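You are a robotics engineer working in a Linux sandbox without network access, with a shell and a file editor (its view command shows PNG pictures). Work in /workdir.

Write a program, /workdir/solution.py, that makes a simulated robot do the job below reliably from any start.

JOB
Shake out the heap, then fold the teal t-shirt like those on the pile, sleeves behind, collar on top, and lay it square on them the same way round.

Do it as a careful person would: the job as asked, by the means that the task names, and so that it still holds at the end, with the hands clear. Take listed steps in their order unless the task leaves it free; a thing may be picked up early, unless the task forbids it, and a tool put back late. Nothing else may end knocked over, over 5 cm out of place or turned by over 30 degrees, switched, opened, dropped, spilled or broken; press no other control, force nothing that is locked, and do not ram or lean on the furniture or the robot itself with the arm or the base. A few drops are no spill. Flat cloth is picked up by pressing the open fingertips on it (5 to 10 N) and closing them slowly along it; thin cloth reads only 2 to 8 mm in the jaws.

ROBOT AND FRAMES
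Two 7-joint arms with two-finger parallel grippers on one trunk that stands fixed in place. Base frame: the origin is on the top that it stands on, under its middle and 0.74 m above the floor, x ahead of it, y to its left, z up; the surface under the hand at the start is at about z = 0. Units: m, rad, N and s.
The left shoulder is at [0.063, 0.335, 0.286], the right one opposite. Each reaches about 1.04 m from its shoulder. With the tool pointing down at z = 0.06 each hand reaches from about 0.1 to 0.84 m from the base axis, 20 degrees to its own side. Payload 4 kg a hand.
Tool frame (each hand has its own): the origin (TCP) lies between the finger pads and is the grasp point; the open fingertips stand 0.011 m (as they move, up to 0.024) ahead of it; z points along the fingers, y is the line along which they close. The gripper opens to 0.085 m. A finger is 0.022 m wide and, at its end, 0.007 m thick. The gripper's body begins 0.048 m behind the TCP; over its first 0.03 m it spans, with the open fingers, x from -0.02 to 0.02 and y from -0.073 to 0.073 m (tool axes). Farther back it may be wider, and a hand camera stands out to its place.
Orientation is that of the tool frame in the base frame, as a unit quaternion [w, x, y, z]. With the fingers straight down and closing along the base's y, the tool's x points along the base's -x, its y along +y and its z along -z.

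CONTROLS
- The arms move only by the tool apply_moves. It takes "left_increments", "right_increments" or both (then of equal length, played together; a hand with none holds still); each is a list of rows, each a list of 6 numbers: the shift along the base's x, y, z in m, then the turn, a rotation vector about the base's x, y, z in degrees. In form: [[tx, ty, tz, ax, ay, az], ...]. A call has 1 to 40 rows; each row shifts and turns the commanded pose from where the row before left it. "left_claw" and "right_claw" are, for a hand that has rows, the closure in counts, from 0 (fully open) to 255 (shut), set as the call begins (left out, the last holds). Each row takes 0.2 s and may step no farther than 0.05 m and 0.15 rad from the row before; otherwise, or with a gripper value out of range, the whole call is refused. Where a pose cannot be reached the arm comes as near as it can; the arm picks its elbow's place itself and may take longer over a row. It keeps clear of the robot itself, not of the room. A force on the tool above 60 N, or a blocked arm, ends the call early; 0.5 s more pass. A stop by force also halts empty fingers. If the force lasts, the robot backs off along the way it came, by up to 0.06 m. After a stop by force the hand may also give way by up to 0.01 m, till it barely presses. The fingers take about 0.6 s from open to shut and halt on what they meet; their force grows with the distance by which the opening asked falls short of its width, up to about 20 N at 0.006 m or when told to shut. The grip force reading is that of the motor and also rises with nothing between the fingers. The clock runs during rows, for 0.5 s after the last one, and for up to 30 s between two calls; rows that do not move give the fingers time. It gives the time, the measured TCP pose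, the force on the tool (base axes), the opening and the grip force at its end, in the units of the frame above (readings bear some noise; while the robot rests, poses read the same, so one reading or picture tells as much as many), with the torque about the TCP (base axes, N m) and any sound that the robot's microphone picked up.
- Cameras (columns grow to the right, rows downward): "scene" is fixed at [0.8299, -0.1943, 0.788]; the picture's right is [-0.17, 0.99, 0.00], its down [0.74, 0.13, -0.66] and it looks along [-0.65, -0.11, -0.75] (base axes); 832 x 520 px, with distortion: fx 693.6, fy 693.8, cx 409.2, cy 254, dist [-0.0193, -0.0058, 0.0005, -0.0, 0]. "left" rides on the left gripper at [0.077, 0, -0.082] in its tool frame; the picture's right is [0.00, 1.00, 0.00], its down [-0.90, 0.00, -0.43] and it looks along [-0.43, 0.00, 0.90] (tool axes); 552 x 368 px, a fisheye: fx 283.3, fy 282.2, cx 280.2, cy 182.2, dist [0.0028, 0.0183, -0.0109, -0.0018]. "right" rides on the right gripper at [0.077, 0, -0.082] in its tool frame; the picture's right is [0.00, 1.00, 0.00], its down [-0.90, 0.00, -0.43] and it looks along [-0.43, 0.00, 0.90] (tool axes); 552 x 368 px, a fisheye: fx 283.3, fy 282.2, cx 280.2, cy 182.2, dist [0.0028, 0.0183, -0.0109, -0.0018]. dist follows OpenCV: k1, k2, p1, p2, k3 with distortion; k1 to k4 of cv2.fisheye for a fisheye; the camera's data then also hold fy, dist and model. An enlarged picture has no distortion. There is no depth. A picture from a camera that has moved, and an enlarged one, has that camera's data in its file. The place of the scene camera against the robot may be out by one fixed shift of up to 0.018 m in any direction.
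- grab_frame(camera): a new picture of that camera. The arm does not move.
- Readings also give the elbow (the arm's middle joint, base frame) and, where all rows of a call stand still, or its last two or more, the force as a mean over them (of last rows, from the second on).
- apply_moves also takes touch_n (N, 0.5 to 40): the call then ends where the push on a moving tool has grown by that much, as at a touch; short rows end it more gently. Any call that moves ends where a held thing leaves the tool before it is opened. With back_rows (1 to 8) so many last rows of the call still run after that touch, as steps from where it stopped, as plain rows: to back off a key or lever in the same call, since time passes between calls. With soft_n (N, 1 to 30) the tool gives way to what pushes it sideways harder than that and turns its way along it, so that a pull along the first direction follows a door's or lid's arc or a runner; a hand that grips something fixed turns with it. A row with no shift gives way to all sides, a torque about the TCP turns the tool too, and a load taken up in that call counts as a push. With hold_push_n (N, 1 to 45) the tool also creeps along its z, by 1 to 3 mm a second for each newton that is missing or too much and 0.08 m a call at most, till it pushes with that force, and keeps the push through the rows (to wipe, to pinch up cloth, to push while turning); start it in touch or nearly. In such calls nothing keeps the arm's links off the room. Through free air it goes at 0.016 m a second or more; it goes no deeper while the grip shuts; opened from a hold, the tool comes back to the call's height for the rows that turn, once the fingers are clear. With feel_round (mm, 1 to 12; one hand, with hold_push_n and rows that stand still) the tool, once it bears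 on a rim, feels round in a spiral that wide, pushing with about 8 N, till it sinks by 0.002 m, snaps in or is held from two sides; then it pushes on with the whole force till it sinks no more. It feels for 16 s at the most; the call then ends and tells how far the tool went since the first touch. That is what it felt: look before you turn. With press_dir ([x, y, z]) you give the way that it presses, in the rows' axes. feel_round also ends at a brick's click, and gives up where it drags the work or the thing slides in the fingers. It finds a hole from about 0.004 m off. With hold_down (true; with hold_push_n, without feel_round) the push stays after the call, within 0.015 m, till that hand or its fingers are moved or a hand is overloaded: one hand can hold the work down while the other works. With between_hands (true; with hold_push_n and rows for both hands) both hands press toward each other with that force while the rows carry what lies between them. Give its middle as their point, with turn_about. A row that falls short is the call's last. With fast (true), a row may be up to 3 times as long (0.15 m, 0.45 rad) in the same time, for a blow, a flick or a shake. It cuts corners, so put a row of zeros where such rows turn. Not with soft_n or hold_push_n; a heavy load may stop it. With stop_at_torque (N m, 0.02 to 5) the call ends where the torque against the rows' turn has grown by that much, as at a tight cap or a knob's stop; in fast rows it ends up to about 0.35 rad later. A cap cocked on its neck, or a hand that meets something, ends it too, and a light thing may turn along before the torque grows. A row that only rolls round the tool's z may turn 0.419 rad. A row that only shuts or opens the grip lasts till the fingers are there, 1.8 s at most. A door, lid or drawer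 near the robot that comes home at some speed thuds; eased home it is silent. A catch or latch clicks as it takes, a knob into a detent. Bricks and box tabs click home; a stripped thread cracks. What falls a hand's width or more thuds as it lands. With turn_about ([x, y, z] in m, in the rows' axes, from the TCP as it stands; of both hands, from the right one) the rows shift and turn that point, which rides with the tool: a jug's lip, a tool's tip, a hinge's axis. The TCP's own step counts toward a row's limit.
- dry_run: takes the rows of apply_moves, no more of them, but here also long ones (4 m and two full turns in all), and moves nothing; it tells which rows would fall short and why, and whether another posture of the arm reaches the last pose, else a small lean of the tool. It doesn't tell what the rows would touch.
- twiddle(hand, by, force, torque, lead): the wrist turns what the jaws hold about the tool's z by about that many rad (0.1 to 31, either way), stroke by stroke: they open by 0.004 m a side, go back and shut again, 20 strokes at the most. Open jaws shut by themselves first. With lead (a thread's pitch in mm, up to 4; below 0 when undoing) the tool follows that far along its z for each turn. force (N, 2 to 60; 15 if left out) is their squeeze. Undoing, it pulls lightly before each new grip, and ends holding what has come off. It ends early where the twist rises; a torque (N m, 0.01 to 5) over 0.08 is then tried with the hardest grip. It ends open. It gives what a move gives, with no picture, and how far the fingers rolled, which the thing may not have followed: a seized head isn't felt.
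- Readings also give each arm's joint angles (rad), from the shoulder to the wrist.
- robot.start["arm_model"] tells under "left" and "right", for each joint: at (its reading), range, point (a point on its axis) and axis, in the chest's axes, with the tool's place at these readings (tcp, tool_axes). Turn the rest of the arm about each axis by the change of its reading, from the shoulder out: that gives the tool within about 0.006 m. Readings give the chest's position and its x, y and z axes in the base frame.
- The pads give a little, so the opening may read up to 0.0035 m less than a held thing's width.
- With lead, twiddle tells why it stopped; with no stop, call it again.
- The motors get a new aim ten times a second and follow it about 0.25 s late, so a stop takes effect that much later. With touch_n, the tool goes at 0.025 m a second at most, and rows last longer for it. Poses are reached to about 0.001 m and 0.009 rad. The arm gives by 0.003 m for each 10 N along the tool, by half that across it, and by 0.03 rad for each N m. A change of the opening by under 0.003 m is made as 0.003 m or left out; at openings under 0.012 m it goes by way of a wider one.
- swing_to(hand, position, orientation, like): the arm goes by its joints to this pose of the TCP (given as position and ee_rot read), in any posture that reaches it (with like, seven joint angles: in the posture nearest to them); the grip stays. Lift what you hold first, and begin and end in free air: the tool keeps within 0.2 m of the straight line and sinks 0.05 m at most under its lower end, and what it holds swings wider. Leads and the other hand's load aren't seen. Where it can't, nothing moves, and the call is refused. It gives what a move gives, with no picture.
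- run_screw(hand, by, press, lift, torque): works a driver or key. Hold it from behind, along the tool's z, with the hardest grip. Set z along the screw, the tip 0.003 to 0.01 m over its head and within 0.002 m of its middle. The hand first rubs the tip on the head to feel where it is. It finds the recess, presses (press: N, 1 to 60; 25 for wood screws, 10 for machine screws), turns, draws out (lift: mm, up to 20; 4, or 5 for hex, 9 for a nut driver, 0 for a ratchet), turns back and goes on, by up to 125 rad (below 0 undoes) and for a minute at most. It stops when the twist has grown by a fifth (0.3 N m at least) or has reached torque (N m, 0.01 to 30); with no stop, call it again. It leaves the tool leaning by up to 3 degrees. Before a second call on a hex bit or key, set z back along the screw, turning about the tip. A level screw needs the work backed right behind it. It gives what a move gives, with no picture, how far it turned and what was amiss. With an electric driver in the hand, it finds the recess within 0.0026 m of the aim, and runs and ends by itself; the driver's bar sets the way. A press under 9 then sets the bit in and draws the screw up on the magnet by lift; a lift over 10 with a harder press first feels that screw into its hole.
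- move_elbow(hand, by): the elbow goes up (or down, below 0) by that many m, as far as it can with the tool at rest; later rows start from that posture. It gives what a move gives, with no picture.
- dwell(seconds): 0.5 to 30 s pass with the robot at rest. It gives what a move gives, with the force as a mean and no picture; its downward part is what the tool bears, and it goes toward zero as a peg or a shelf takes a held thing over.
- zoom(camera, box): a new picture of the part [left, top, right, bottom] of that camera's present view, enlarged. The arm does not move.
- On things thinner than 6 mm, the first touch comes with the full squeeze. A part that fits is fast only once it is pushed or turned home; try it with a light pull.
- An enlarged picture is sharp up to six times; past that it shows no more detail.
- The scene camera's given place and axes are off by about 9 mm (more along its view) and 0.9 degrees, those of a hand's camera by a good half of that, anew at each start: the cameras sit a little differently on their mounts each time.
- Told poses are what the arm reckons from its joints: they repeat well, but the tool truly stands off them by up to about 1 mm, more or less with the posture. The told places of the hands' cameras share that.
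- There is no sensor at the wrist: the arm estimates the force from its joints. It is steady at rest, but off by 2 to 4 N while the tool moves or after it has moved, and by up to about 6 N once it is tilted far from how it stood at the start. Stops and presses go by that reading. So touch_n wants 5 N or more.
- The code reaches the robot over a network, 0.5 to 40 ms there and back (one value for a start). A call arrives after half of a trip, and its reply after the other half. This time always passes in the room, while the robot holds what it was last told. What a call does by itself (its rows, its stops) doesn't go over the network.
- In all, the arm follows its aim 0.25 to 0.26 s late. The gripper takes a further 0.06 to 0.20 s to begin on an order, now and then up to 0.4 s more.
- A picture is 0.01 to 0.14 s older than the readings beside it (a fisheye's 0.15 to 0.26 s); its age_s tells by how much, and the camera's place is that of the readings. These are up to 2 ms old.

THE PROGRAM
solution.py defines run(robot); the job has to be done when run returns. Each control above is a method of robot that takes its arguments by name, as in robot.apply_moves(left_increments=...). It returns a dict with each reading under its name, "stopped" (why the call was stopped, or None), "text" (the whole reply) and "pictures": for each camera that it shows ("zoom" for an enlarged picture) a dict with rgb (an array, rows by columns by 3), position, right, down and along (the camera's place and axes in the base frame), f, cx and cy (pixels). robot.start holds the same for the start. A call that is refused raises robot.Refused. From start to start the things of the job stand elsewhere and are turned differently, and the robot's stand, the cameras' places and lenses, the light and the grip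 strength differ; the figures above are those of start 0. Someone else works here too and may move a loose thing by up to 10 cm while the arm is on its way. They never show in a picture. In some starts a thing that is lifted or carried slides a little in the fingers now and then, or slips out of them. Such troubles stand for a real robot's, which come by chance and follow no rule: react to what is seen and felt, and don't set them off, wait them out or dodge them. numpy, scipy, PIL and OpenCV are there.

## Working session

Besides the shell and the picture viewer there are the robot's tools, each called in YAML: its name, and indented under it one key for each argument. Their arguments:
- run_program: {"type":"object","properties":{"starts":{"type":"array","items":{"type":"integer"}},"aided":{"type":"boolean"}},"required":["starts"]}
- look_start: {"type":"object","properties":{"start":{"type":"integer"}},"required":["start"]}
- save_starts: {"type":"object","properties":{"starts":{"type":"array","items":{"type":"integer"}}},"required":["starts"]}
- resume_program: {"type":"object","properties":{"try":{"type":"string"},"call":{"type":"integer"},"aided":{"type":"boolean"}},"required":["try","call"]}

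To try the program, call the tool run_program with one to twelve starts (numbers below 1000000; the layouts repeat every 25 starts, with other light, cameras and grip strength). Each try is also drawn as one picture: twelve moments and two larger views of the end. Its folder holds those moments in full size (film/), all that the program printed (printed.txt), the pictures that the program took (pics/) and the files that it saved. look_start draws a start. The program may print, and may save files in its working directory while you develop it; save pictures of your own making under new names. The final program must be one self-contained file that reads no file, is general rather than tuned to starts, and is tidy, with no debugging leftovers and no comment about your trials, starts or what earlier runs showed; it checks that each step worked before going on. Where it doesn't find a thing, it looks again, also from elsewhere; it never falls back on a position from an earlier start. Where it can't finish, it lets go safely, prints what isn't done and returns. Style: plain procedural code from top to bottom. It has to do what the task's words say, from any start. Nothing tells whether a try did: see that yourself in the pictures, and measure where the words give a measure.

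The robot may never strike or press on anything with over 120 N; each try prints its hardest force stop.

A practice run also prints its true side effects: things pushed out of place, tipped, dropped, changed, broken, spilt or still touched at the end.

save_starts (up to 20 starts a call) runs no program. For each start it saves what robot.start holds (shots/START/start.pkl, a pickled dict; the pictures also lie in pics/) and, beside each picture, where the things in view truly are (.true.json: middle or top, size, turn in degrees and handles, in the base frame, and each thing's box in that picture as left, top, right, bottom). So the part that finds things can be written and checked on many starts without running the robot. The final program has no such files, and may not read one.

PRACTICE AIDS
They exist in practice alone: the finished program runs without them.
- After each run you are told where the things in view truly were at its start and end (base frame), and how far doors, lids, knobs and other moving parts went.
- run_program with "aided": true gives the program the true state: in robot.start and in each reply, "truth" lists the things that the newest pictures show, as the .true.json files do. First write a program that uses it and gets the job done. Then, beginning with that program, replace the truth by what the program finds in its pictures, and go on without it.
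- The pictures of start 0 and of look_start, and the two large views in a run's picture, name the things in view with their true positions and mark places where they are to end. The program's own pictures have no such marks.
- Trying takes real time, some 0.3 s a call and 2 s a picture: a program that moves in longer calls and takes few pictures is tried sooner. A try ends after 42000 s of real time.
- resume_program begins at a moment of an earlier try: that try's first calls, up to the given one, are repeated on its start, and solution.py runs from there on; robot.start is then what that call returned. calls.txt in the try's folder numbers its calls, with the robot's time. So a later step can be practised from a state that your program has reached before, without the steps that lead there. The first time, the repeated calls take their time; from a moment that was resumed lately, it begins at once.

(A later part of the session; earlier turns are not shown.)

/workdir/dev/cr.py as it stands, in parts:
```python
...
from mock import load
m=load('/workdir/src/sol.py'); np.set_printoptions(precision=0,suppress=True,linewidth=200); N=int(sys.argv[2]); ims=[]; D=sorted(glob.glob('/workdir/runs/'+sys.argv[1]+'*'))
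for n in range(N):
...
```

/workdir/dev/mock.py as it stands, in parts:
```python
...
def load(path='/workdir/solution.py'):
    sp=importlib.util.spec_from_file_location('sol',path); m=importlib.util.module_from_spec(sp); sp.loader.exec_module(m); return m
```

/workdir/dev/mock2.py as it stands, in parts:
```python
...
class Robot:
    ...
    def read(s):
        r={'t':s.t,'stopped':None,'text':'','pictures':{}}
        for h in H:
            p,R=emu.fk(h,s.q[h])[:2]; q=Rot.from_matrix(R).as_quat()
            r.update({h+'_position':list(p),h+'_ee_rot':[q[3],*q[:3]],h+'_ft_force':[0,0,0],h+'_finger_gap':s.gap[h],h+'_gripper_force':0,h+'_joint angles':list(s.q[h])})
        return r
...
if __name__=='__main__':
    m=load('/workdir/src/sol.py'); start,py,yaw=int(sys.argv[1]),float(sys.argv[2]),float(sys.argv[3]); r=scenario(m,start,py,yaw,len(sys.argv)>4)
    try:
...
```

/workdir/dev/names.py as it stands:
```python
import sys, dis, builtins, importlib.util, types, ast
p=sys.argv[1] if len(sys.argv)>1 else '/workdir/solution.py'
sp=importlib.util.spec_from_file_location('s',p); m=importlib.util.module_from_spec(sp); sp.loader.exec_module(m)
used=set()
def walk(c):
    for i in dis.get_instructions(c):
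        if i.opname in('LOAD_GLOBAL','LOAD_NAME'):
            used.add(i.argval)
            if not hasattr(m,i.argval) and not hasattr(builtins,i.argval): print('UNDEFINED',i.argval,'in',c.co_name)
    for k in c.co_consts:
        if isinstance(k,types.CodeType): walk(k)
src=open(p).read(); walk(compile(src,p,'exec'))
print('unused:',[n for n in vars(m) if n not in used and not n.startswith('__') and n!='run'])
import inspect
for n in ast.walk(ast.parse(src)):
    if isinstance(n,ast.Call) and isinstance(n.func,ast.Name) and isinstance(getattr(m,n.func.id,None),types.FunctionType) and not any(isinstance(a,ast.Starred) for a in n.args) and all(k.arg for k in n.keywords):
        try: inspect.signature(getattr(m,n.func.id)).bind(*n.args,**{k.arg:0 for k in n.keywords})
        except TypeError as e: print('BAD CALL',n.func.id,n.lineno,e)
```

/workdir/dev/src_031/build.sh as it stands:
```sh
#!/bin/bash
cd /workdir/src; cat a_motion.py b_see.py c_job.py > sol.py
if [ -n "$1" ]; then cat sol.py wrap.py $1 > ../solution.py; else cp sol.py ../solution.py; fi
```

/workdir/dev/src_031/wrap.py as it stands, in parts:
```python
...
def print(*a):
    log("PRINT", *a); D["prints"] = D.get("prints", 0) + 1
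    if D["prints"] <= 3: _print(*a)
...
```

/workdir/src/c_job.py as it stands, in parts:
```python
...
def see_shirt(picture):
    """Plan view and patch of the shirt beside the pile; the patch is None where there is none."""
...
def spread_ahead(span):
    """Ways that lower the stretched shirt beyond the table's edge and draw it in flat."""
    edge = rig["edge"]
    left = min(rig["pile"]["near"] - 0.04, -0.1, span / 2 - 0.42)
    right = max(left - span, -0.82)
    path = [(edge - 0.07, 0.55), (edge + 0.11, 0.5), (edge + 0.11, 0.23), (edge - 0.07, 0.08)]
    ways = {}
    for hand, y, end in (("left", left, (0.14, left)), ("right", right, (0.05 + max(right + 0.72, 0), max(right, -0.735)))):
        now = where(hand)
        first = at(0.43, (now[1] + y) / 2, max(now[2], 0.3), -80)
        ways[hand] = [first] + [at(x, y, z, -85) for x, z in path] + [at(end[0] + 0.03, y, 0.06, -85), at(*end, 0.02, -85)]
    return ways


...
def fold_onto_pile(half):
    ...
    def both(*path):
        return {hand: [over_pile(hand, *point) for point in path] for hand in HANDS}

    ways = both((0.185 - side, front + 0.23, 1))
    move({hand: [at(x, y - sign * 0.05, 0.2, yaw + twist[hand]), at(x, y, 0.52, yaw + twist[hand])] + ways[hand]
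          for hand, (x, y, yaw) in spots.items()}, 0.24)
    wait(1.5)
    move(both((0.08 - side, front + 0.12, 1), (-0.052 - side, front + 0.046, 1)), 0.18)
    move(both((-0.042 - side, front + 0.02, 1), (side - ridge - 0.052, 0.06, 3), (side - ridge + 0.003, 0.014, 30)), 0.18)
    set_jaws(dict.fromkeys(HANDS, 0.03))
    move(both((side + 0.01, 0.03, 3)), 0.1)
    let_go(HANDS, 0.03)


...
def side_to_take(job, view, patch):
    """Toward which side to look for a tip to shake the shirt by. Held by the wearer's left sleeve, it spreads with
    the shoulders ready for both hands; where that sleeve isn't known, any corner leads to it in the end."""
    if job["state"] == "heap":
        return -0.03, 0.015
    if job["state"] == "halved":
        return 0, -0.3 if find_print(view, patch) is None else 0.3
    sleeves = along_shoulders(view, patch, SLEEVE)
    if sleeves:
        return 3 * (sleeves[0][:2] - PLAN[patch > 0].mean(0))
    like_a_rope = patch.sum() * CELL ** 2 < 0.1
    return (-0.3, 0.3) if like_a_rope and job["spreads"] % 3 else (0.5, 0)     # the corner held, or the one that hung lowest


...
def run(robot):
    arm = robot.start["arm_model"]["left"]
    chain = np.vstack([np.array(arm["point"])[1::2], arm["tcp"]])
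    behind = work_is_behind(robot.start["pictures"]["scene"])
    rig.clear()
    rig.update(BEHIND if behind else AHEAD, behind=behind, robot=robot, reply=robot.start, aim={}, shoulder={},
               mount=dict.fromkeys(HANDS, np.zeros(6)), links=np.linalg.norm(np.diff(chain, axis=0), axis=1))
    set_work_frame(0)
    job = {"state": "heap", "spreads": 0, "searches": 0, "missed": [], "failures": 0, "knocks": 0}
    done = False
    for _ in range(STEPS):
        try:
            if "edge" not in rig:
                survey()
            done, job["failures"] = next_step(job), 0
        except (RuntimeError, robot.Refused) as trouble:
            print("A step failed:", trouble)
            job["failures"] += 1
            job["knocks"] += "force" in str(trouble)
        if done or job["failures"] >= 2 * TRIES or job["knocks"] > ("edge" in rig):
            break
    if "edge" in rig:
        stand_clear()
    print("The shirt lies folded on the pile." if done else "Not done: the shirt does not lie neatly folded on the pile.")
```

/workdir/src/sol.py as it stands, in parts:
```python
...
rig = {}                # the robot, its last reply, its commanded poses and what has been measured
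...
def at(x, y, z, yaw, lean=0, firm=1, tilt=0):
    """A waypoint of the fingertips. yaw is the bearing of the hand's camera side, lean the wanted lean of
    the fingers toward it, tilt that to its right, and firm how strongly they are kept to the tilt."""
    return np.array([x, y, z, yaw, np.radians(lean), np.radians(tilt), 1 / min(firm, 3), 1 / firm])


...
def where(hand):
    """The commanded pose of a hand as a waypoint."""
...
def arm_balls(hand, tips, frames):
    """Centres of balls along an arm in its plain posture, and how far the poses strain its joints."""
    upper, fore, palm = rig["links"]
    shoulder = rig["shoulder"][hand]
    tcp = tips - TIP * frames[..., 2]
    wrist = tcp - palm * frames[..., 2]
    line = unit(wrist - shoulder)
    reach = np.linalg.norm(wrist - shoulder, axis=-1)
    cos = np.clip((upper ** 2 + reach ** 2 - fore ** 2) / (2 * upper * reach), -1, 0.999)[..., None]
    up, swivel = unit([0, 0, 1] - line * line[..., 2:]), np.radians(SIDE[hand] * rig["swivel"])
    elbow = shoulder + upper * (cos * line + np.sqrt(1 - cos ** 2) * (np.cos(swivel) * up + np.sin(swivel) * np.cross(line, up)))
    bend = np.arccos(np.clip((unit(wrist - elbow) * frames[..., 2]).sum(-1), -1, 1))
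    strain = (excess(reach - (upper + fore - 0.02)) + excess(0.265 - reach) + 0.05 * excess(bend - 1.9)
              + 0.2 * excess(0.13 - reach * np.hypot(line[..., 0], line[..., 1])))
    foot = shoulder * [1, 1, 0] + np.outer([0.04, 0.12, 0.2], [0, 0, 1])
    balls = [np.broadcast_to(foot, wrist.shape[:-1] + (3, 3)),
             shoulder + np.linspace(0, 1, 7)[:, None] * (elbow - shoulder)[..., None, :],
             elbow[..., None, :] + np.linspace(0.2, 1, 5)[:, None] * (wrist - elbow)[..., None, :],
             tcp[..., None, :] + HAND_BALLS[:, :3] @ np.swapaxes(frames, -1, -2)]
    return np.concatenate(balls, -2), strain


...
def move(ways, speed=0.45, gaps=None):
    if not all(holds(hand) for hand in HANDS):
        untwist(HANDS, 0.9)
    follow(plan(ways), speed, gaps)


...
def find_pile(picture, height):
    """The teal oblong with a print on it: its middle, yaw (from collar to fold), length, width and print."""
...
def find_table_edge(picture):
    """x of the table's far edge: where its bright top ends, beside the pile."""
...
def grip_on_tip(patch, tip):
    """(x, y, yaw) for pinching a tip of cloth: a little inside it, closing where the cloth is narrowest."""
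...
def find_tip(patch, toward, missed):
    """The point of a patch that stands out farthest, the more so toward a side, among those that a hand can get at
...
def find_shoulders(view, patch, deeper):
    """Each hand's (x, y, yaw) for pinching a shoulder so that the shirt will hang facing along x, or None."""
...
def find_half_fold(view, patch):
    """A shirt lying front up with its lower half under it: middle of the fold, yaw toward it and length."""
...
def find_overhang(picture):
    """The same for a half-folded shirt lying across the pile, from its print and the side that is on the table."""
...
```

```bash
cd /workdir/src; python - <<'EOF'
a=open('a_motion.py').read()
a=a.replace('''    elbow = shoulder + upper * (cos * line + np.sqrt(1 - cos ** 2) * (np.cos(swivel) * up + np.sin(swivel) * np.cross(line, up)))
''','''    out = np.cos(swivel) * up + np.sin(swivel) * np.cross(line, up)
    elbow = shoulder + upper * (cos * line + np.sqrt(1 - cos ** 2) * out)
''')
open('a_motion.py','w').write(a)
c=open('c_job.py').read()
c=c.replace('''    ways = {}
    for hand, y, end in (("left", left, (0.14, left)), ("right", right, (0.05 + max(right + 0.72, 0), max(right, -0.735)))):
        now = where(hand)
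        first = at(0.43, (now[1] + y) / 2, max(now[2], 0.3), -80)
        ways[hand] = [first] + [at(x, y, z, -85) for x, z in path] + [at(end[0] + 0.03, y, 0.06, -85), at(*end, 0.02, -85)]
''','''    ends = {"left": (0.14, left), "right": (0.05 + max(right + 0.72, 0), max(right, -0.735))}
    ways = {}
    for hand, y in (("left", left), ("right", right)):
        now, end = where(hand), ends[hand]
        ways[hand] = [at(0.43, (now[1] + y) / 2, max(now[2], 0.3), -80)] + [at(x, y, z, -85) for x, z in path]
        ways[hand] += [at(end[0] + 0.03, y, 0.06, -85), at(*end, 0.02, -85)]
''')
c=c.replace('''    move(both((-0.042 - side, front + 0.02, 1), (side - ridge - 0.052, 0.06, 3), (side - ridge + 0.003, 0.014, 30)), 0.18)
''','''    move(both((-0.042 - side, front + 0.02, 1), (side - ridge - 0.052, 0.06, 3),
              (side - ridge + 0.003, 0.014, 30)), 0.18)
''')
c=c.replace('''    return (-0.3, 0.3) if like_a_rope and job["spreads"] % 3 else (0.5, 0)     # the corner held, or the one that hung lowest
''','''    held_corner, lowest_corner = (-0.3, 0.3), (0.5, 0)
    return held_corner if like_a_rope and job["spreads"] % 3 else lowest_corner
''')
c=c.replace('''    print("The shirt lies folded on the pile." if done else "Not done: the shirt does not lie neatly folded on the pile.")''','''    print("The shirt lies folded on the pile." if done else "Not done: the shirt is not neatly folded on the pile.")''')
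open('c_job.py','w').write(c)
EOF
./build.sh; cd ../dev; python names.py; awk 'length>120{print FILENAME": "FNR": "length}' ../solution.py; cat > vfuzz.py <<'EOF'
import sys,glob,pickle,traceback,numpy as np,random,warnings
from mock import load
warnings.simplefilter('error')
m=load('/workdir/src/sol.py'); F=[f for b in sys.argv[2:] for f in glob.glob('/workdir/runs/'+b+'*/p*.pkl')]; random.seed(1); random.shuffle(F); n=0; bad={}
for f in F:
    p,T=pickle.load(open(f,'rb'))
    if 'edge' not in p['rig']: continue
    m.rig.update(p['rig']); m.look_down=lambda *a,**k:p; n+=1
    if n>int(sys.argv[1]): break
    v,P=m.see_shirt(p); fs=[m.lies_square,lambda:m.find_overhang(p),lambda:m.find_pile(p,0.04),lambda:m.find_table_edge(p)]
    if P is not None: fs+=[lambda:m.find_half_fold(v,P),lambda:m.find_shoulders(v,P,0),lambda:[t is None or m.grip_on_tip(P,t) for s in('heap','halved','spread') for t in [m.find_tip(P,m.side_to_take(dict(state=s,spreads=1),v,P),[])]]]
    for g in fs:
        try: g()
        except Exception as e: k=(repr(e)[:80],[f'{x.name}:{x.lineno}' for x in traceback.extract_tb(e.__traceback__) if 'sol.py' in x.filename][-1]); bad.setdefault(k,[]).append(f)
print(n); [print(k,len(v),v[0]) for k,v in bad.items()]
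EOF
timeout 560 python vfuzz.py 500 025 029 030 031 033; python mock2.py 0 0.1 2 q | tail -3 | cut -c1-200
```

```text
unused: []
501
0 0.1 2.0 t 126
Exception ignored in: <_io.FileIO name='/workdir/runs/031_start1302/p012_left_v4.pkl' mode='rb' closefd=True>
Traceback (most recent call last):
  File "/workdir/dev/vfuzz.py", line 6, in <module>
    p,T=pickle.load(open(f,'rb'))
ResourceWarning: unclosed file <_io.BufferedReader name='/workdir/runs/031_start1302/p012_left_v4.pkl'>
Exception ignored in: <_io.FileIO name='/workdir/runs/031_start1368/p011_left_v2.pkl' mode='rb' closefd=True>
Traceback (most recent call last):
  File "/workdir/dev/vfuzz.py", line 6, in <module>
    p,T=pickle.load(open(f,'rb'))
ResourceWarning: unclosed file <_io.BufferedReader name='/workdir/runs/031_start1368/p011_left_v2.pkl'>
Exception ignored in: <_io.FileIO name='/workdir/runs/025_start752/p013_right_fold_in_half1.pkl' mode='rb' closefd=True>
Traceback (most recent call last):
  File "/workdir/dev/vfuzz.py", line 6, in <module>
    p,T=pickle.load(open(f,'rb'))
ResourceWarning: unclosed file <_io.BufferedReader name='/workdir/runs/025_start752/p013_right_fold_in_half1.pkl'>
Exception ignored in: <_io.FileIO name='/workdir/runs/033_start1477/p021_left_laid4.pkl' mode='rb' closefd=True>
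Traceback (most recent call last):
  File "/workdir/dev/vfuzz.py", line 6, in <module>
    p,T=pickle.load(open(f,'rb'))
ResourceWarning: unclosed file <_io.BufferedReader name='/workdir/runs/033_start1477/p021_left_laid4.pkl'>
Exception ignored in: <_io.FileIO name='/workdir/runs/030_start1253/p002_right_measure_pile.pkl' mode='rb' closefd=True>
Traceback (most recent call last):
  File "/workdir/dev/vfuzz.py", line 6, in <module>
    p,T=pickle.load(open(f,'rb'))
ResourceWarning: unclosed file <_io.BufferedReader name='/workdir/runs/030_start1253/p002_right_measure_pile.pkl'>
Exception ignored in: <_io.FileIO name='/workdir/runs/031_start1327/p015_right_next_step.pkl' mode='rb' closefd=True>
Traceback (most recent call last):
  File "/workdir/dev/vfuzz.py", line 6, in <module>
    p,T=pickle.load(open(f,'rb'))
ResourceWarning: unclosed file <_io.BufferedReader name='/workdir/runs/031_start1327/p015_right_next_step.pkl'>
Exception ignored in: <_io.FileIO name='/workdir/runs/029_start1103/p021_left_shake_out.pkl' mode='rb' closefd=True>
Traceback (most recent call last):
  File "/workdir/dev/vfuzz.py", line 6, in <module>
    p,T=pickle.load(open(f,'rb'))
ResourceWarning: unclosed file <_io.BufferedReader name='/workdir/runs/029_start1103/p021_left_shake_out.pkl'>
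Exception ignored in: <_io.FileIO name='/workdir/runs/033_start1543/p008_right_look_at_heap.pkl' mode='rb' closefd=True>
Traceback (most recent call last):
  File "/workdir/dev/vfuzz.py", line 6, in <module>
    p,T=pickle.load(open(f,'rb'))
ResourceWarning: unclosed file <_io.BufferedReader name='/workdir/runs/033_start1543/p008_right_look_at_heap.pkl'>
Exception ignored in: <_io.FileIO name='/workdir/runs/033_start1493/p024_left_hang5.pkl' mode='rb' closefd=True>
Traceback (most recent call last):
  File "/workdir/dev/vfuzz.py", line 6, in <module>
    p,T=pickle.load(open(f,'rb'))
ResourceWarning: unclosed file <_io.BufferedReader name='/workdir/runs/033_start1493/p024_left_hang5.pkl'>
Exception ignored in: <_io.FileIO name='/workdir/runs/033_start1503/p021_left_laid1.pkl' mode='rb' closefd=True>
Traceback (most recent call last):
  File "/workdir/dev/vfuzz.py", line 6, in <module>
    p,T=pickle.load(open(f,'rb'))
ResourceWarning: unclosed file <_io.BufferedReader name='/workdir/runs/033_start1503/p021_left_laid1.pkl'>
Exception ignored in: <_io.FileIO name='/workdir/runs/025_start759/p008_right_shake_out.pkl' mode='rb' closefd=True>
Traceback (most recent call last):
  File "/workdir/dev/vfuzz.py", line 6, in <module>
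    p,T=pickle.load(open(f,'rb'))
ResourceWarning: unclosed file <_io.BufferedReader name='/workdir/runs/025_start759/p008_right_shake_out.pkl'>
Exception ignored in: <_io.FileIO name='/workdir/runs/033_start1531/p002_right_measure_pile.pkl' mode='rb' closefd=True>
Traceback (most recent call last):
  File "/workdir/dev/vfuzz.py", line 6, in <module>
    p,T=pickle.load(open(f,'rb'))
ResourceWarning: unclosed file <_io.BufferedReader name='/workdir/runs/033_start1531/p002_right_measure_pile.pkl'>
Exception ignored in: <_io.FileIO name='/workdir/runs/025_start753/p017_right_fold_in_half3.pkl' mode='rb' closefd=True>
Traceback (most recent call last):
  File "/workdir/dev/vfuzz.py", line 6, in <module>
    p,T=pickle.load(open(f,'rb'))
ResourceWarning: unclosed file <_io.BufferedReader name='/workdir/runs/025_start753/p017_right_fold_in_half3.pkl'>
Exception ignored in: <_io.FileIO name='/workdir/runs/031_start1352/p001_right_measure_pile.pkl' mode='rb' closefd=True>
Traceback (most recent call last):
  File "/workdir/dev/vfuzz.py", line 6, in <module>
    p,T=pickle.load(open(f,'rb'))
ResourceWarning: unclosed file <_io.BufferedReader name='/workdir/runs/031_start1352/p001_right_measure_pile.pkl'>
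Exception ignored in: <_io.FileIO name='/workdir/runs/030_start1243/p010_right_next_step.pkl' mode='rb' closefd=True>
Traceback (most recent call last):
  File "/workdir/dev/vfuzz.py", line 6, in <module>
    p,T=pickle.load(open(f,'rb'))
ResourceWarning: unclosed file <_io.BufferedReader name='/workdir/runs/030_start1243/p010_right_next_step.pkl'>
Exception ignored in: <_io.FileIO name='/workdir/runs/029_start1101/p006_right_survey.pkl' mode='rb' closefd=True>
Traceback (most recent call last):
  File "/workdir/dev/vfuzz.py", line 6, in <module>
    p,T=pickle.load(open(f,'rb'))
ResourceWarning: unclosed file <_io.BufferedReader name='/workdir/runs/029_start1101/p006_right_survey.pkl'>
Exception ignored in: <_io.FileIO name='/workdir/runs/033_start1531/p015_left_laid7.pkl' mode='rb' closefd=True>
Traceback (most recent call last):
  File "/workdir/dev/vfuzz.py", line 6, in <module>
    p,T=pickle.load(open(f,'rb'))
ResourceWarning: unclosed file <_io.BufferedReader name='/workdir/runs/033_start1531/p015_left_laid7.pkl'>
Exception ignored in: <_io.FileIO name='/workdir/runs/030_start1253/p003_right_run.pkl' mode='rb' closefd=True>
Traceback (most recent call last):
  File "/workdir/dev/vfuzz.py", line 6, in <module>
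    p,T=pickle.load(open(f,'rb'))
ResourceWarning: unclosed file <_io.BufferedReader name='/workdir/runs/030_start1253/p003_right_run.pkl'>
Exception ignored in: <_io.FileIO name='/workdir/runs/033_start1478/p018_left_hang2.pkl' mode='rb' closefd=True>
Traceback (most recent call last):
  File "/workdir/dev/vfuzz.py", line 6, in <module>
    p,T=pickle.load(open(f,'rb'))
ResourceWarning: unclosed file <_io.BufferedReader name='/workdir/runs/033_start1478/p018_left_hang2.pkl'>
Exception ignored in: <_io.FileIO name='/workdir/runs/030_start1206/p008_right_look_at_heap.pkl' mode='rb' closefd=True>
Traceback (most recent call last):
  File "/workdir/dev/vfuzz.py", line 6, in <module>
    p,T=pickle.load(open(f,'rb'))
ResourceWarning: unclosed file <_io.BufferedReader name='/workdir/runs/030_start1206/p008_right_look_at_heap.pkl'>
Exception ignored in: <_io.FileIO name='/workdir/runs/025_start754/p006_right_survey.pkl' mode='rb' closefd=True>
Traceback (most recent call last):
  File "/workdir/dev/vfuzz.py", line 6, in <module>
    p,T=pickle.load(open(f,'rb'))
ResourceWarning: unclosed file <_io.BufferedReader name='/workdir/runs/025_start754/p006_right_survey.pkl'>
Exception ignored in: <_io.FileIO name='/workdir/runs/030_start1268/p012_right_next_step.pkl' mode='rb' closefd=True>
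Traceback (most recent call last):
  File "/workdir/dev/vfuzz.py", line 6, in <module>
    p,T=pickle.load(open(f,'rb'))
ResourceWarning: unclosed file <_io.BufferedReader name='/workdir/runs/030_start1268/p012_right_next_step.pkl'>
Exception ignored in: <_io.FileIO name='/workdir/runs/031_start1353/p012_left_v3.pkl' mode='rb' closefd=True>
Traceback (most recent call last):
  File "/workdir/dev/vfuzz.py", line 6, in <module>
    p,T=pickle.load(open(f,'rb'))
ResourceWarning: unclosed file <_io.BufferedReader name='/workdir/runs/031_start1353/p012_left_v3.pkl'>
Exception ignored in: <_io.FileIO name='/workdir/runs/030_start1206/p009_left_shake_out.pkl' mode='rb' closefd=True>
Traceback (most recent call last):
  File "/workdir/dev/vfuzz.py", line 6, in <module>
    p,T=pickle.load(open(f,'rb'))
ResourceWarning: unclosed file <_io.BufferedReader name='/workdir/runs/030_start1206/p009_left_shake_out.pkl'>
Exception ignored in: <_io.FileIO name='/workdir/runs/033_start1477/p022_left_hang5.pkl' mode='rb' closefd=True>
Traceback (most recent call last):
  File "/workdir/dev/vfuzz.py", line 6, in <module>
    p,T=pickle.load(open(f,'rb'))
ResourceWarning: unclosed file <_io.BufferedReader name='/workdir/runs/033_start1477/p022_left_hang5.pkl'>
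Exception ignored in: <_io.FileIO name='/workdir/runs/029_start1105/p011_right_shake_out.pkl' mode='rb' closefd=True>
Traceback (most recent call last):
  File "/workdir/dev/vfuzz.py", line 6, in <module>
    p,T=pickle.load(open(f,'rb'))
ResourceWarning: unclosed file <_io.BufferedReader name='/workdir/runs/029_start1105/p011_right_shake_out.pkl'>
Exception ignored in: <_io.FileIO name='/workdir/runs/030_start1202/p002_right_measure_pile.pkl' mode='rb' closefd=True>
Traceback (most recent call last):
  File "/workdir/dev/vfuzz.py", line 6, in <module>
    p,T=pickle.load(open(f,'rb'))
ResourceWarning: unclosed file <_io.BufferedReader name='/workdir/runs/030_start1202/p002_right_measure_pile.pkl'>
Exception ignored in: <_io.FileIO name='/workdir/runs/031_start1318/p016_right_lies_square.pkl' mode='rb' closefd=True>
Traceback (most recent call last):
  File "/workdir/dev/vfuzz.py", line 6, in <module>
    p,T=pickle.load(open(f,'rb'))
ResourceWarning: unclosed file <_io.BufferedReader name='/workdir/runs/031_start1318/p016_right_lies_square.pkl'>
Exception ignored in: <_io.FileIO name='/workdir/runs/030_start1203/p005_right_run.pkl' mode='rb' closefd=True>
Traceback (most recent call last):
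  File "/workdir/dev/vfuzz.py", line 6, in <module>
    p,T=pickle.load(open(f,'rb'))
ResourceWarning: unclosed file <_io.BufferedReader name='/workdir/runs/030_start1203/p005_right_run.pkl'>
Exception ignored in: <_io.FileIO name='/workdir/runs/029_start1101/p002_right_run.pkl' mode='rb' closefd=True>
Traceback (most recent call last):
  File "/workdir/dev/vfuzz.py", line 6, in <module>
    p,T=pickle.load(open(f,'rb'))
ResourceWarning: unclosed file <_io.BufferedReader name='/workdir/runs/029_start1101/p002_right_run.pkl'>
Exception ignored in: <_io.FileIO name='/workdir/runs/033_start1503/p014_left_hang0.pkl' mode='rb' closefd=True>
Traceback (most recent call last):
  File "/workdir/dev/vfuzz.py", line 6, in <module>
    p,T=pickle.load(open(f,'rb'))
ResourceWarning: unclosed file <_io.BufferedReader name='/workdir/runs/033_start1503/p014_left_hang0.pkl'>
Exception ignored in: <_io.FileIO name='/workdir/runs/029_start1109/p014_right_shake_out.pkl' mode='rb' closefd=True>
Traceback (most recent call last):
  File "/workdir/dev/vfuzz.py", line 6, in <module>
    p,T=pickle.load(open(f,'rb'))
ResourceWarning: unclosed file <_io.BufferedReader name='/workdir/runs/029_start1109/p014_right_shake_out.pkl'>
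Exception ignored in: <_io.FileIO name='/workdir/runs/025_start754/p022_right_fold_onto_pile3.pkl' mode='rb' closefd=True>
Traceback (most recent call last):
  File "/workdir/dev/vfuzz.py", line 6, in <module>
    p,T=pickle.load(open(f,'rb'))
ResourceWarning: unclosed file <_io.BufferedReader name='/workdir/runs/025_start754/p022_right_fold_onto_pile3.pkl'>
Exception ignored in: <_io.FileIO name='/workdir/runs/030_start1227/p003_right_run.pkl' mode='rb' closefd=True>
Traceback (most recent call last):
  File "/workdir/dev/vfuzz.py", line 6, in <module>
    p,T=pickle.load(open(f,'rb'))
ResourceWarning: unclosed file <_io.BufferedReader name='/workdir/runs/030_start1227/p003_right_run.pkl'>
Exception ignored in: <_io.FileIO name='/workdir/runs/030_start1227/p007_right_survey.pkl' mode='rb' closefd=True>
Traceback (most recent call last):
  File "/workdir/dev/vfuzz.py", line 6, in <module>
    p,T=pickle.load(open(f,'rb'))
ResourceWarning: unclosed file <_io.BufferedReader name='/workdir/runs/030_start1227/p007_right_survey.pkl'>
Exception ignored in: <_io.FileIO name='/workdir/runs/033_start1506/p021_left_laid2.pkl' mode='rb' closefd=True>
Traceback (most recent call last):
  File "/workdir/dev/vfuzz.py", line 6, in <module>
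    p,T=pickle.load(open(f,'rb'))
ResourceWarning: unclosed file <_io.BufferedReader name='/workdir/runs/033_start1506/p021_left_laid2.pkl'>
Exception ignored in: <_io.FileIO name='/workdir/runs/031_start1306/p015_right_next_step.pkl' mode='rb' closefd=True>
Traceback (most recent call last):
  File "/workdir/dev/vfuzz.py", line 6, in <module>
    p,T=pickle.load(open(f,'rb'))
ResourceWarning: unclosed file <_io.BufferedReader name='/workdir/runs/031_start1306/p015_right_next_step.pkl'>
Exception ignored in: <_io.FileIO name='/workdir/runs/030_start1202/p005_right_run.pkl' mode='rb' closefd=True>
Traceback (most recent call last):
  File "/workdir/dev/vfuzz.py", line 6, in <module>
    p,T=pickle.load(open(f,'rb'))
ResourceWarning: unclosed file <_io.BufferedReader name='/workdir/runs/030_start1202/p005_right_run.pkl'>
Exception ignored in: <_io.FileIO name='/workdir/runs/030_start1218/p006_right_run.pkl' mode='rb' closefd=True>
Traceback (most recent call last):
  File "/workdir/dev/vfuzz.py", line 6, in <module>
    p,T=pickle.load(open(f,'rb'))
ResourceWarning: unclosed file <_io.BufferedReader name='/workdir/runs/030_start1218/p006_right_run.pkl'>
Exception ignored in: <_io.FileIO name='/workdir/runs/029_start1100/p016_right_shake_out.pkl' mode='rb' closefd=True>
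Traceback (most recent call last):
  File "/workdir/dev/vfuzz.py", line 6, in <module>
    p,T=pickle.load(open(f,'rb'))
ResourceWarning: unclosed file <_io.BufferedReader name='/workdir/runs/029_start1100/p016_right_shake_out.pkl'>
Exception ignored in: <_io.FileIO name='/workdir/runs/030_start1202/p001_right_measure_pile.pkl' mode='rb' closefd=True>
Traceback (most recent call last):
  File "/workdir/dev/vfuzz.py", line 6, in <module>
    p,T=pickle.load(open(f,'rb'))
ResourceWarning: unclosed file <_io.BufferedReader name='/workdir/runs/030_start1202/p001_right_measure_pile.pkl'>
Exception ignored in: <_io.FileIO name='/workdir/runs/029_start1107/p026_right_shake_out.pkl' mode='rb' closefd=True>
Traceback (most recent call last):
  File "/workdir/dev/vfuzz.py", line 6, in <module>
    p,T=pickle.load(open(f,'rb'))
ResourceWarning: unclosed file <_io.BufferedReader name='/workdir/runs/029_start1107/p026_right_shake_out.pkl'>
Exception ignored in: <_io.FileIO name='/workdir/runs/025_start793/p022_right_fold_onto_pile3.pkl' mode='rb' closefd=True>
Traceback (most recent call last):
  File "/workdir/dev/vfuzz.py", line 6, in <module>
    p,T=pickle.load(open(f,'rb'))
ResourceWarning: unclosed file <_io.BufferedReader name='/workdir/runs/025_start793/p022_right_fold_onto_pile3.pkl'>
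Exception ignored in: <_io.FileIO name='/workdir/runs/029_start1107/p013_right_shake_out.pkl' mode='rb' closefd=True>
< truncated lines 217-3726 >
...tep.pkl' mode='rb' closefd=True>
Traceback (most recent call last):
  File "/workdir/dev/vfuzz.py", line 6, in <module>
    p,T=pickle.load(open(f,'rb'))
ResourceWarning: unclosed file <_io.BufferedReader name='/workdir/runs/025_start756/p010_right_next_step.pkl'>
Exception ignored in: <_io.FileIO name='/workdir/runs/033_start1531/p020_left_hang6.pkl' mode='rb' closefd=True>
Traceback (most recent call last):
  File "/workdir/dev/vfuzz.py", line 6, in <module>
    p,T=pickle.load(open(f,'rb'))
ResourceWarning: unclosed file <_io.BufferedReader name='/workdir/runs/033_start1531/p020_left_hang6.pkl'>
Exception ignored in: <_io.FileIO name='/workdir/runs/033_start1528/p003_right_run.pkl' mode='rb' closefd=True>
Traceback (most recent call last):
  File "/workdir/dev/vfuzz.py", line 6, in <module>
    p,T=pickle.load(open(f,'rb'))
ResourceWarning: unclosed file <_io.BufferedReader name='/workdir/runs/033_start1528/p003_right_run.pkl'>
Exception ignored in: <_io.FileIO name='/workdir/runs/025_start751/p013_left_fold_in_half2.pkl' mode='rb' closefd=True>
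Traceback (most recent call last):
  File "/workdir/dev/vfuzz.py", line 6, in <module>
    p,T=pickle.load(open(f,'rb'))
ResourceWarning: unclosed file <_io.BufferedReader name='/workdir/runs/025_start751/p013_left_fold_in_half2.pkl'>
Exception ignored in: <_io.FileIO name='/workdir/runs/033_start1527/p001_right_measure_pile.pkl' mode='rb' closefd=True>
Traceback (most recent call last):
  File "/workdir/dev/vfuzz.py", line 6, in <module>
    p,T=pickle.load(open(f,'rb'))
ResourceWarning: unclosed file <_io.BufferedReader name='/workdir/runs/033_start1527/p001_right_measure_pile.pkl'>
Exception ignored in: <_io.FileIO name='/workdir/runs/029_start1100/p004_right_run.pkl' mode='rb' closefd=True>
Traceback (most recent call last):
  File "/workdir/dev/vfuzz.py", line 6, in <module>
    p,T=pickle.load(open(f,'rb'))
ResourceWarning: unclosed file <_io.BufferedReader name='/workdir/runs/029_start1100/p004_right_run.pkl'>
Exception ignored in: <_io.FileIO name='/workdir/runs/033_start1528/p001_right_measure_pile.pkl' mode='rb' closefd=True>
Traceback (most recent call last):
  File "/workdir/dev/vfuzz.py", line 6, in <module>
    p,T=pickle.load(open(f,'rb'))
ResourceWarning: unclosed file <_io.BufferedReader name='/workdir/runs/033_start1528/p001_right_measure_pile.pkl'>
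Exception ignored in: <_io.FileIO name='/workdir/runs/033_start1528/p025_left_laid3.pkl' mode='rb' closefd=True>
Traceback (most recent call last):
  File "/workdir/dev/vfuzz.py", line 6, in <module>
    p,T=pickle.load(open(f,'rb'))
ResourceWarning: unclosed file <_io.BufferedReader name='/workdir/runs/033_start1528/p025_left_laid3.pkl'>
Exception ignored in: <_io.FileIO name='/workdir/runs/033_start1493/p011_right_next_step.pkl' mode='rb' closefd=True>
Traceback (most recent call last):
  File "/workdir/dev/vfuzz.py", line 6, in <module>
    p,T=pickle.load(open(f,'rb'))
ResourceWarning: unclosed file <_io.BufferedReader name='/workdir/runs/033_start1493/p011_right_next_step.pkl'>
Exception ignored in: <_io.FileIO name='/workdir/runs/029_start1101/p018_right_shake_out.pkl' mode='rb' closefd=True>
Traceback (most recent call last):
  File "/workdir/dev/vfuzz.py", line 6, in <module>
    p,T=pickle.load(open(f,'rb'))
ResourceWarning: unclosed file <_io.BufferedReader name='/workdir/runs/029_start1101/p018_right_shake_out.pkl'>
Exception ignored in: <_io.FileIO name='/workdir/runs/031_start1306/p003_right_run.pkl' mode='rb' closefd=True>
Traceback (most recent call last):
  File "/workdir/dev/vfuzz.py", line 6, in <module>
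    p,T=pickle.load(open(f,'rb'))
ResourceWarning: unclosed file <_io.BufferedReader name='/workdir/runs/031_start1306/p003_right_run.pkl'>
Exception ignored in: <_io.FileIO name='/workdir/runs/031_start1306/p005_right_run.pkl' mode='rb' closefd=True>
Traceback (most recent call last):
  File "/workdir/dev/vfuzz.py", line 6, in <module>
    p,T=pickle.load(open(f,'rb'))
ResourceWarning: unclosed file <_io.BufferedReader name='/workdir/runs/031_start1306/p005_right_run.pkl'>
Exception ignored in: <_io.FileIO name='/workdir/runs/029_start1102/p002_right_measure_pile.pkl' mode='rb' closefd=True>
Traceback (most recent call last):
  File "/workdir/dev/vfuzz.py", line 6, in <module>
    p,T=pickle.load(open(f,'rb'))
ResourceWarning: unclosed file <_io.BufferedReader name='/workdir/runs/029_start1102/p002_right_measure_pile.pkl'>
Exception ignored in: <_io.FileIO name='/workdir/runs/029_start1101/p028_right_shake_out.pkl' mode='rb' closefd=True>
Traceback (most recent call last):
  File "/workdir/dev/vfuzz.py", line 6, in <module>
    p,T=pickle.load(open(f,'rb'))
ResourceWarning: unclosed file <_io.BufferedReader name='/workdir/runs/029_start1101/p028_right_shake_out.pkl'>
Exception ignored in: <_io.FileIO name='/workdir/runs/033_start1503/p025_left_laid7.pkl' mode='rb' closefd=True>
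Traceback (most recent call last):
  File "/workdir/dev/vfuzz.py", line 6, in <module>
    p,T=pickle.load(open(f,'rb'))
ResourceWarning: unclosed file <_io.BufferedReader name='/workdir/runs/033_start1503/p025_left_laid7.pkl'>
Exception ignored in: <_io.FileIO name='/workdir/runs/030_start1253/p010_right_next_step.pkl' mode='rb' closefd=True>
Traceback (most recent call last):
  File "/workdir/dev/vfuzz.py", line 6, in <module>
    p,T=pickle.load(open(f,'rb'))
ResourceWarning: unclosed file <_io.BufferedReader name='/workdir/runs/030_start1253/p010_right_next_step.pkl'>
Exception ignored in: <_io.FileIO name='/workdir/runs/031_start1393/p016_right_lies_square.pkl' mode='rb' closefd=True>
Traceback (most recent call last):
  File "/workdir/dev/vfuzz.py", line 6, in <module>
    p,T=pickle.load(open(f,'rb'))
ResourceWarning: unclosed file <_io.BufferedReader name='/workdir/runs/031_start1393/p016_right_lies_square.pkl'>
Exception ignored in: <_io.FileIO name='/workdir/runs/025_start793/p017_right_fold_in_half4.pkl' mode='rb' closefd=True>
Traceback (most recent call last):
  File "/workdir/dev/vfuzz.py", line 6, in <module>
    p,T=pickle.load(open(f,'rb'))
ResourceWarning: unclosed file <_io.BufferedReader name='/workdir/runs/025_start793/p017_right_fold_in_half4.pkl'>
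Exception ignored in: <_io.FileIO name='/workdir/runs/025_start793/p021_right_fold_onto_pile2.pkl' mode='rb' closefd=True>
Traceback (most recent call last):
  File "/workdir/dev/vfuzz.py", line 6, in <module>
    p,T=pickle.load(open(f,'rb'))
ResourceWarning: unclosed file <_io.BufferedReader name='/workdir/runs/025_start793/p021_right_fold_onto_pile2.pkl'>
Exception ignored in: <_io.FileIO name='/workdir/runs/030_start1243/p006_right_run.pkl' mode='rb' closefd=True>
Traceback (most recent call last):
  File "/workdir/dev/vfuzz.py", line 6, in <module>
    p,T=pickle.load(open(f,'rb'))
ResourceWarning: unclosed file <_io.BufferedReader name='/workdir/runs/030_start1243/p006_right_run.pkl'>
Exception ignored in: <_io.FileIO name='/workdir/runs/030_start1227/p009_left_shake_out.pkl' mode='rb' closefd=True>
Traceback (most recent call last):
  File "/workdir/dev/vfuzz.py", line 6, in <module>
    p,T=pickle.load(open(f,'rb'))
ResourceWarning: unclosed file <_io.BufferedReader name='/workdir/runs/030_start1227/p009_left_shake_out.pkl'>
Exception ignored in: <_io.FileIO name='/workdir/runs/025_start781/p018_left_fold_in_half4.pkl' mode='rb' closefd=True>
Traceback (most recent call last):
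  File "/workdir/dev/vfuzz.py", line 6, in <module>
    p,T=pickle.load(open(f,'rb'))
ResourceWarning: unclosed file <_io.BufferedReader name='/workdir/runs/025_start781/p018_left_fold_in_half4.pkl'>
Exception ignored in: <_io.FileIO name='/workdir/runs/025_start764/p009_right_next_step.pkl' mode='rb' closefd=True>
Traceback (most recent call last):
  File "/workdir/dev/vfuzz.py", line 6, in <module>
    p,T=pickle.load(open(f,'rb'))
ResourceWarning: unclosed file <_io.BufferedReader name='/workdir/runs/025_start764/p009_right_next_step.pkl'>
Exception ignored in: <_io.FileIO name='/workdir/runs/033_start1502/p010_right_next_step.pkl' mode='rb' closefd=True>
Traceback (most recent call last):
  File "/workdir/dev/vfuzz.py", line 6, in <module>
    p,T=pickle.load(open(f,'rb'))
ResourceWarning: unclosed file <_io.BufferedReader name='/workdir/runs/033_start1502/p010_right_next_step.pkl'>
Exception ignored in: <_io.FileIO name='/workdir/runs/033_start1506/p025_left_laid4.pkl' mode='rb' closefd=True>
Traceback (most recent call last):
  File "/workdir/dev/vfuzz.py", line 6, in <module>
    p,T=pickle.load(open(f,'rb'))
ResourceWarning: unclosed file <_io.BufferedReader name='/workdir/runs/033_start1506/p025_left_laid4.pkl'>
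Exception ignored in: <_io.FileIO name='/workdir/runs/029_start1107/p032_right_shake_out.pkl' mode='rb' closefd=True>
Traceback (most recent call last):
  File "/workdir/dev/vfuzz.py", line 6, in <module>
    p,T=pickle.load(open(f,'rb'))
ResourceWarning: unclosed file <_io.BufferedReader name='/workdir/runs/029_start1107/p032_right_shake_out.pkl'>
Exception ignored in: <_io.FileIO name='/workdir/runs/025_start751/p009_right_next_step.pkl' mode='rb' closefd=True>
Traceback (most recent call last):
  File "/workdir/dev/vfuzz.py", line 6, in <module>
    p,T=pickle.load(open(f,'rb'))
ResourceWarning: unclosed file <_io.BufferedReader name='/workdir/runs/025_start751/p009_right_next_step.pkl'>
Exception ignored in: <_io.FileIO name='/workdir/runs/025_start778/p004_right_measure_pile.pkl' mode='rb' closefd=True>
Traceback (most recent call last):
  File "/workdir/dev/vfuzz.py", line 6, in <module>
    p,T=pickle.load(open(f,'rb'))
ResourceWarning: unclosed file <_io.BufferedReader name='/workdir/runs/025_start778/p004_right_measure_pile.pkl'>
Exception ignored in: <_io.FileIO name='/workdir/runs/030_start1253/p008_right_look_at_heap.pkl' mode='rb' closefd=True>
Traceback (most recent call last):
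  File "/workdir/dev/vfuzz.py", line 6, in <module>
    p,T=pickle.load(open(f,'rb'))
ResourceWarning: unclosed file <_io.BufferedReader name='/workdir/runs/030_start1253/p008_right_look_at_heap.pkl'>
Exception ignored in: <_io.FileIO name='/workdir/runs/031_start1318/p010_left_v4.pkl' mode='rb' closefd=True>
Traceback (most recent call last):
  File "/workdir/dev/vfuzz.py", line 6, in <module>
    p,T=pickle.load(open(f,'rb'))
ResourceWarning: unclosed file <_io.BufferedReader name='/workdir/runs/031_start1318/p010_left_v4.pkl'>
Exception ignored in: <_io.FileIO name='/workdir/runs/029_start1102/p001_right_measure_pile.pkl' mode='rb' closefd=True>
Traceback (most recent call last):
  File "/workdir/dev/vfuzz.py", line 6, in <module>
    p,T=pickle.load(open(f,'rb'))
ResourceWarning: unclosed file <_io.BufferedReader name='/workdir/runs/029_start1102/p001_right_measure_pile.pkl'>
Exception ignored in: <_io.FileIO name='/workdir/runs/030_start1228/p002_right_measure_pile.pkl' mode='rb' closefd=True>
Traceback (most recent call last):
  File "/workdir/dev/vfuzz.py", line 6, in <module>
    p,T=pickle.load(open(f,'rb'))
ResourceWarning: unclosed file <_io.BufferedReader name='/workdir/runs/030_start1228/p002_right_measure_pile.pkl'>
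Exception ignored in: <_io.FileIO name='/workdir/runs/033_start1477/p026_left_hang7.pkl' mode='rb' closefd=True>
Traceback (most recent call last):
  File "/workdir/dev/vfuzz.py", line 6, in <module>
    p,T=pickle.load(open(f,'rb'))
ResourceWarning: unclosed file <_io.BufferedReader name='/workdir/runs/033_start1477/p026_left_hang7.pkl'>
Exception ignored in: <_io.FileIO name='/workdir/runs/029_start1107/p002_right_run.pkl' mode='rb' closefd=True>
Traceback (most recent call last):
  File "/workdir/dev/vfuzz.py", line 6, in <module>
    p,T=pickle.load(open(f,'rb'))
ResourceWarning: unclosed file <_io.BufferedReader name='/workdir/runs/029_start1107/p002_right_run.pkl'>
Exception ignored in: <_io.FileIO name='/workdir/runs/025_start756/p019_right_next_step.pkl' mode='rb' closefd=True>
Traceback (most recent call last):
  File "/workdir/dev/vfuzz.py", line 6, in <module>
    p,T=pickle.load(open(f,'rb'))
ResourceWarning: unclosed file <_io.BufferedReader name='/workdir/runs/025_start756/p019_right_next_step.pkl'>
Exception ignored in: <_io.FileIO name='/workdir/runs/031_start1352/p002_right_measure_pile.pkl' mode='rb' closefd=True>
Traceback (most recent call last):
  File "/workdir/dev/vfuzz.py", line 6, in <module>
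    p,T=pickle.load(open(f,'rb'))
ResourceWarning: unclosed file <_io.BufferedReader name='/workdir/runs/031_start1352/p002_right_measure_pile.pkl'>
Exception ignored in: <_io.FileIO name='/workdir/runs/033_start1518/p021_left_laid3.pkl' mode='rb' closefd=True>
Traceback (most recent call last):
  File "/workdir/dev/vfuzz.py", line 6, in <module>
    p,T=pickle.load(open(f,'rb'))
ResourceWarning: unclosed file <_io.BufferedReader name='/workdir/runs/033_start1518/p021_left_laid3.pkl'>
Exception ignored in: <_io.FileIO name='/workdir/runs/025_start764/p018_right_next_step.pkl' mode='rb' closefd=True>
Traceback (most recent call last):
  File "/workdir/dev/vfuzz.py", line 6, in <module>
    p,T=pickle.load(open(f,'rb'))
ResourceWarning: unclosed file <_io.BufferedReader name='/workdir/runs/025_start764/p018_right_next_step.pkl'>
Exception ignored in: <_io.FileIO name='/workdir/runs/025_start778/p007_right_measure_pile.pkl' mode='rb' closefd=True>
Traceback (most recent call last):
  File "/workdir/dev/vfuzz.py", line 6, in <module>
    p,T=pickle.load(open(f,'rb'))
ResourceWarning: unclosed file <_io.BufferedReader name='/workdir/runs/025_start778/p007_right_measure_pile.pkl'>
Exception ignored in: <_io.FileIO name='/workdir/runs/033_start1518/p014_left_hang6.pkl' mode='rb' closefd=True>
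Traceback (most recent call last):
  File "/workdir/dev/vfuzz.py", line 6, in <module>
    p,T=pickle.load(open(f,'rb'))
ResourceWarning: unclosed file <_io.BufferedReader name='/workdir/runs/033_start1518/p014_left_hang6.pkl'>
Exception ignored in: <_io.FileIO name='/workdir/runs/029_start1107/p038_right_shake_out.pkl' mode='rb' closefd=True>
Traceback (most recent call last):
  File "/workdir/dev/vfuzz.py", line 6, in <module>
    p,T=pickle.load(open(f,'rb'))
ResourceWarning: unclosed file <_io.BufferedReader name='/workdir/runs/029_start1107/p038_right_shake_out.pkl'>
Exception ignored in: <_io.FileIO name='/workdir/runs/030_start1252/p006_right_run.pkl' mode='rb' closefd=True>
Traceback (most recent call last):
  File "/workdir/dev/vfuzz.py", line 6, in <module>
    p,T=pickle.load(open(f,'rb'))
ResourceWarning: unclosed file <_io.BufferedReader name='/workdir/runs/030_start1252/p006_right_run.pkl'>
Exception ignored in: <_io.FileIO name='/workdir/runs/029_start1108/p012_right_shake_out.pkl' mode='rb' closefd=True>
Traceback (most recent call last):
  File "/workdir/dev/vfuzz.py", line 6, in <module>
    p,T=pickle.load(open(f,'rb'))
ResourceWarning: unclosed file <_io.BufferedReader name='/workdir/runs/029_start1108/p012_right_shake_out.pkl'>
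```

```bash
cd /workdir; ls; ls runs | tail -15; wc -l solution.py; cd src; cat build.sh; cd ../dev; python names.py 2>&1 | tail -5
```

```text
dev
pics
runs
shots
solution.py
src
start0
032_start1453
032_start1456
032_start1468
033_start1477
033_start1478
033_start1481
033_start1493
033_start1502
033_start1503
033_start1506
033_start1518
033_start1527
033_start1528
033_start1531
033_start1543
1108 solution.py
#!/bin/bash
cd /workdir/src; cat a_motion.py b_see.py c_job.py > sol.py
if [ -n "$1" ]; then cat sol.py wrap.py $1 > ../solution.py; else cp sol.py ../solution.py; fi
unused: []
```

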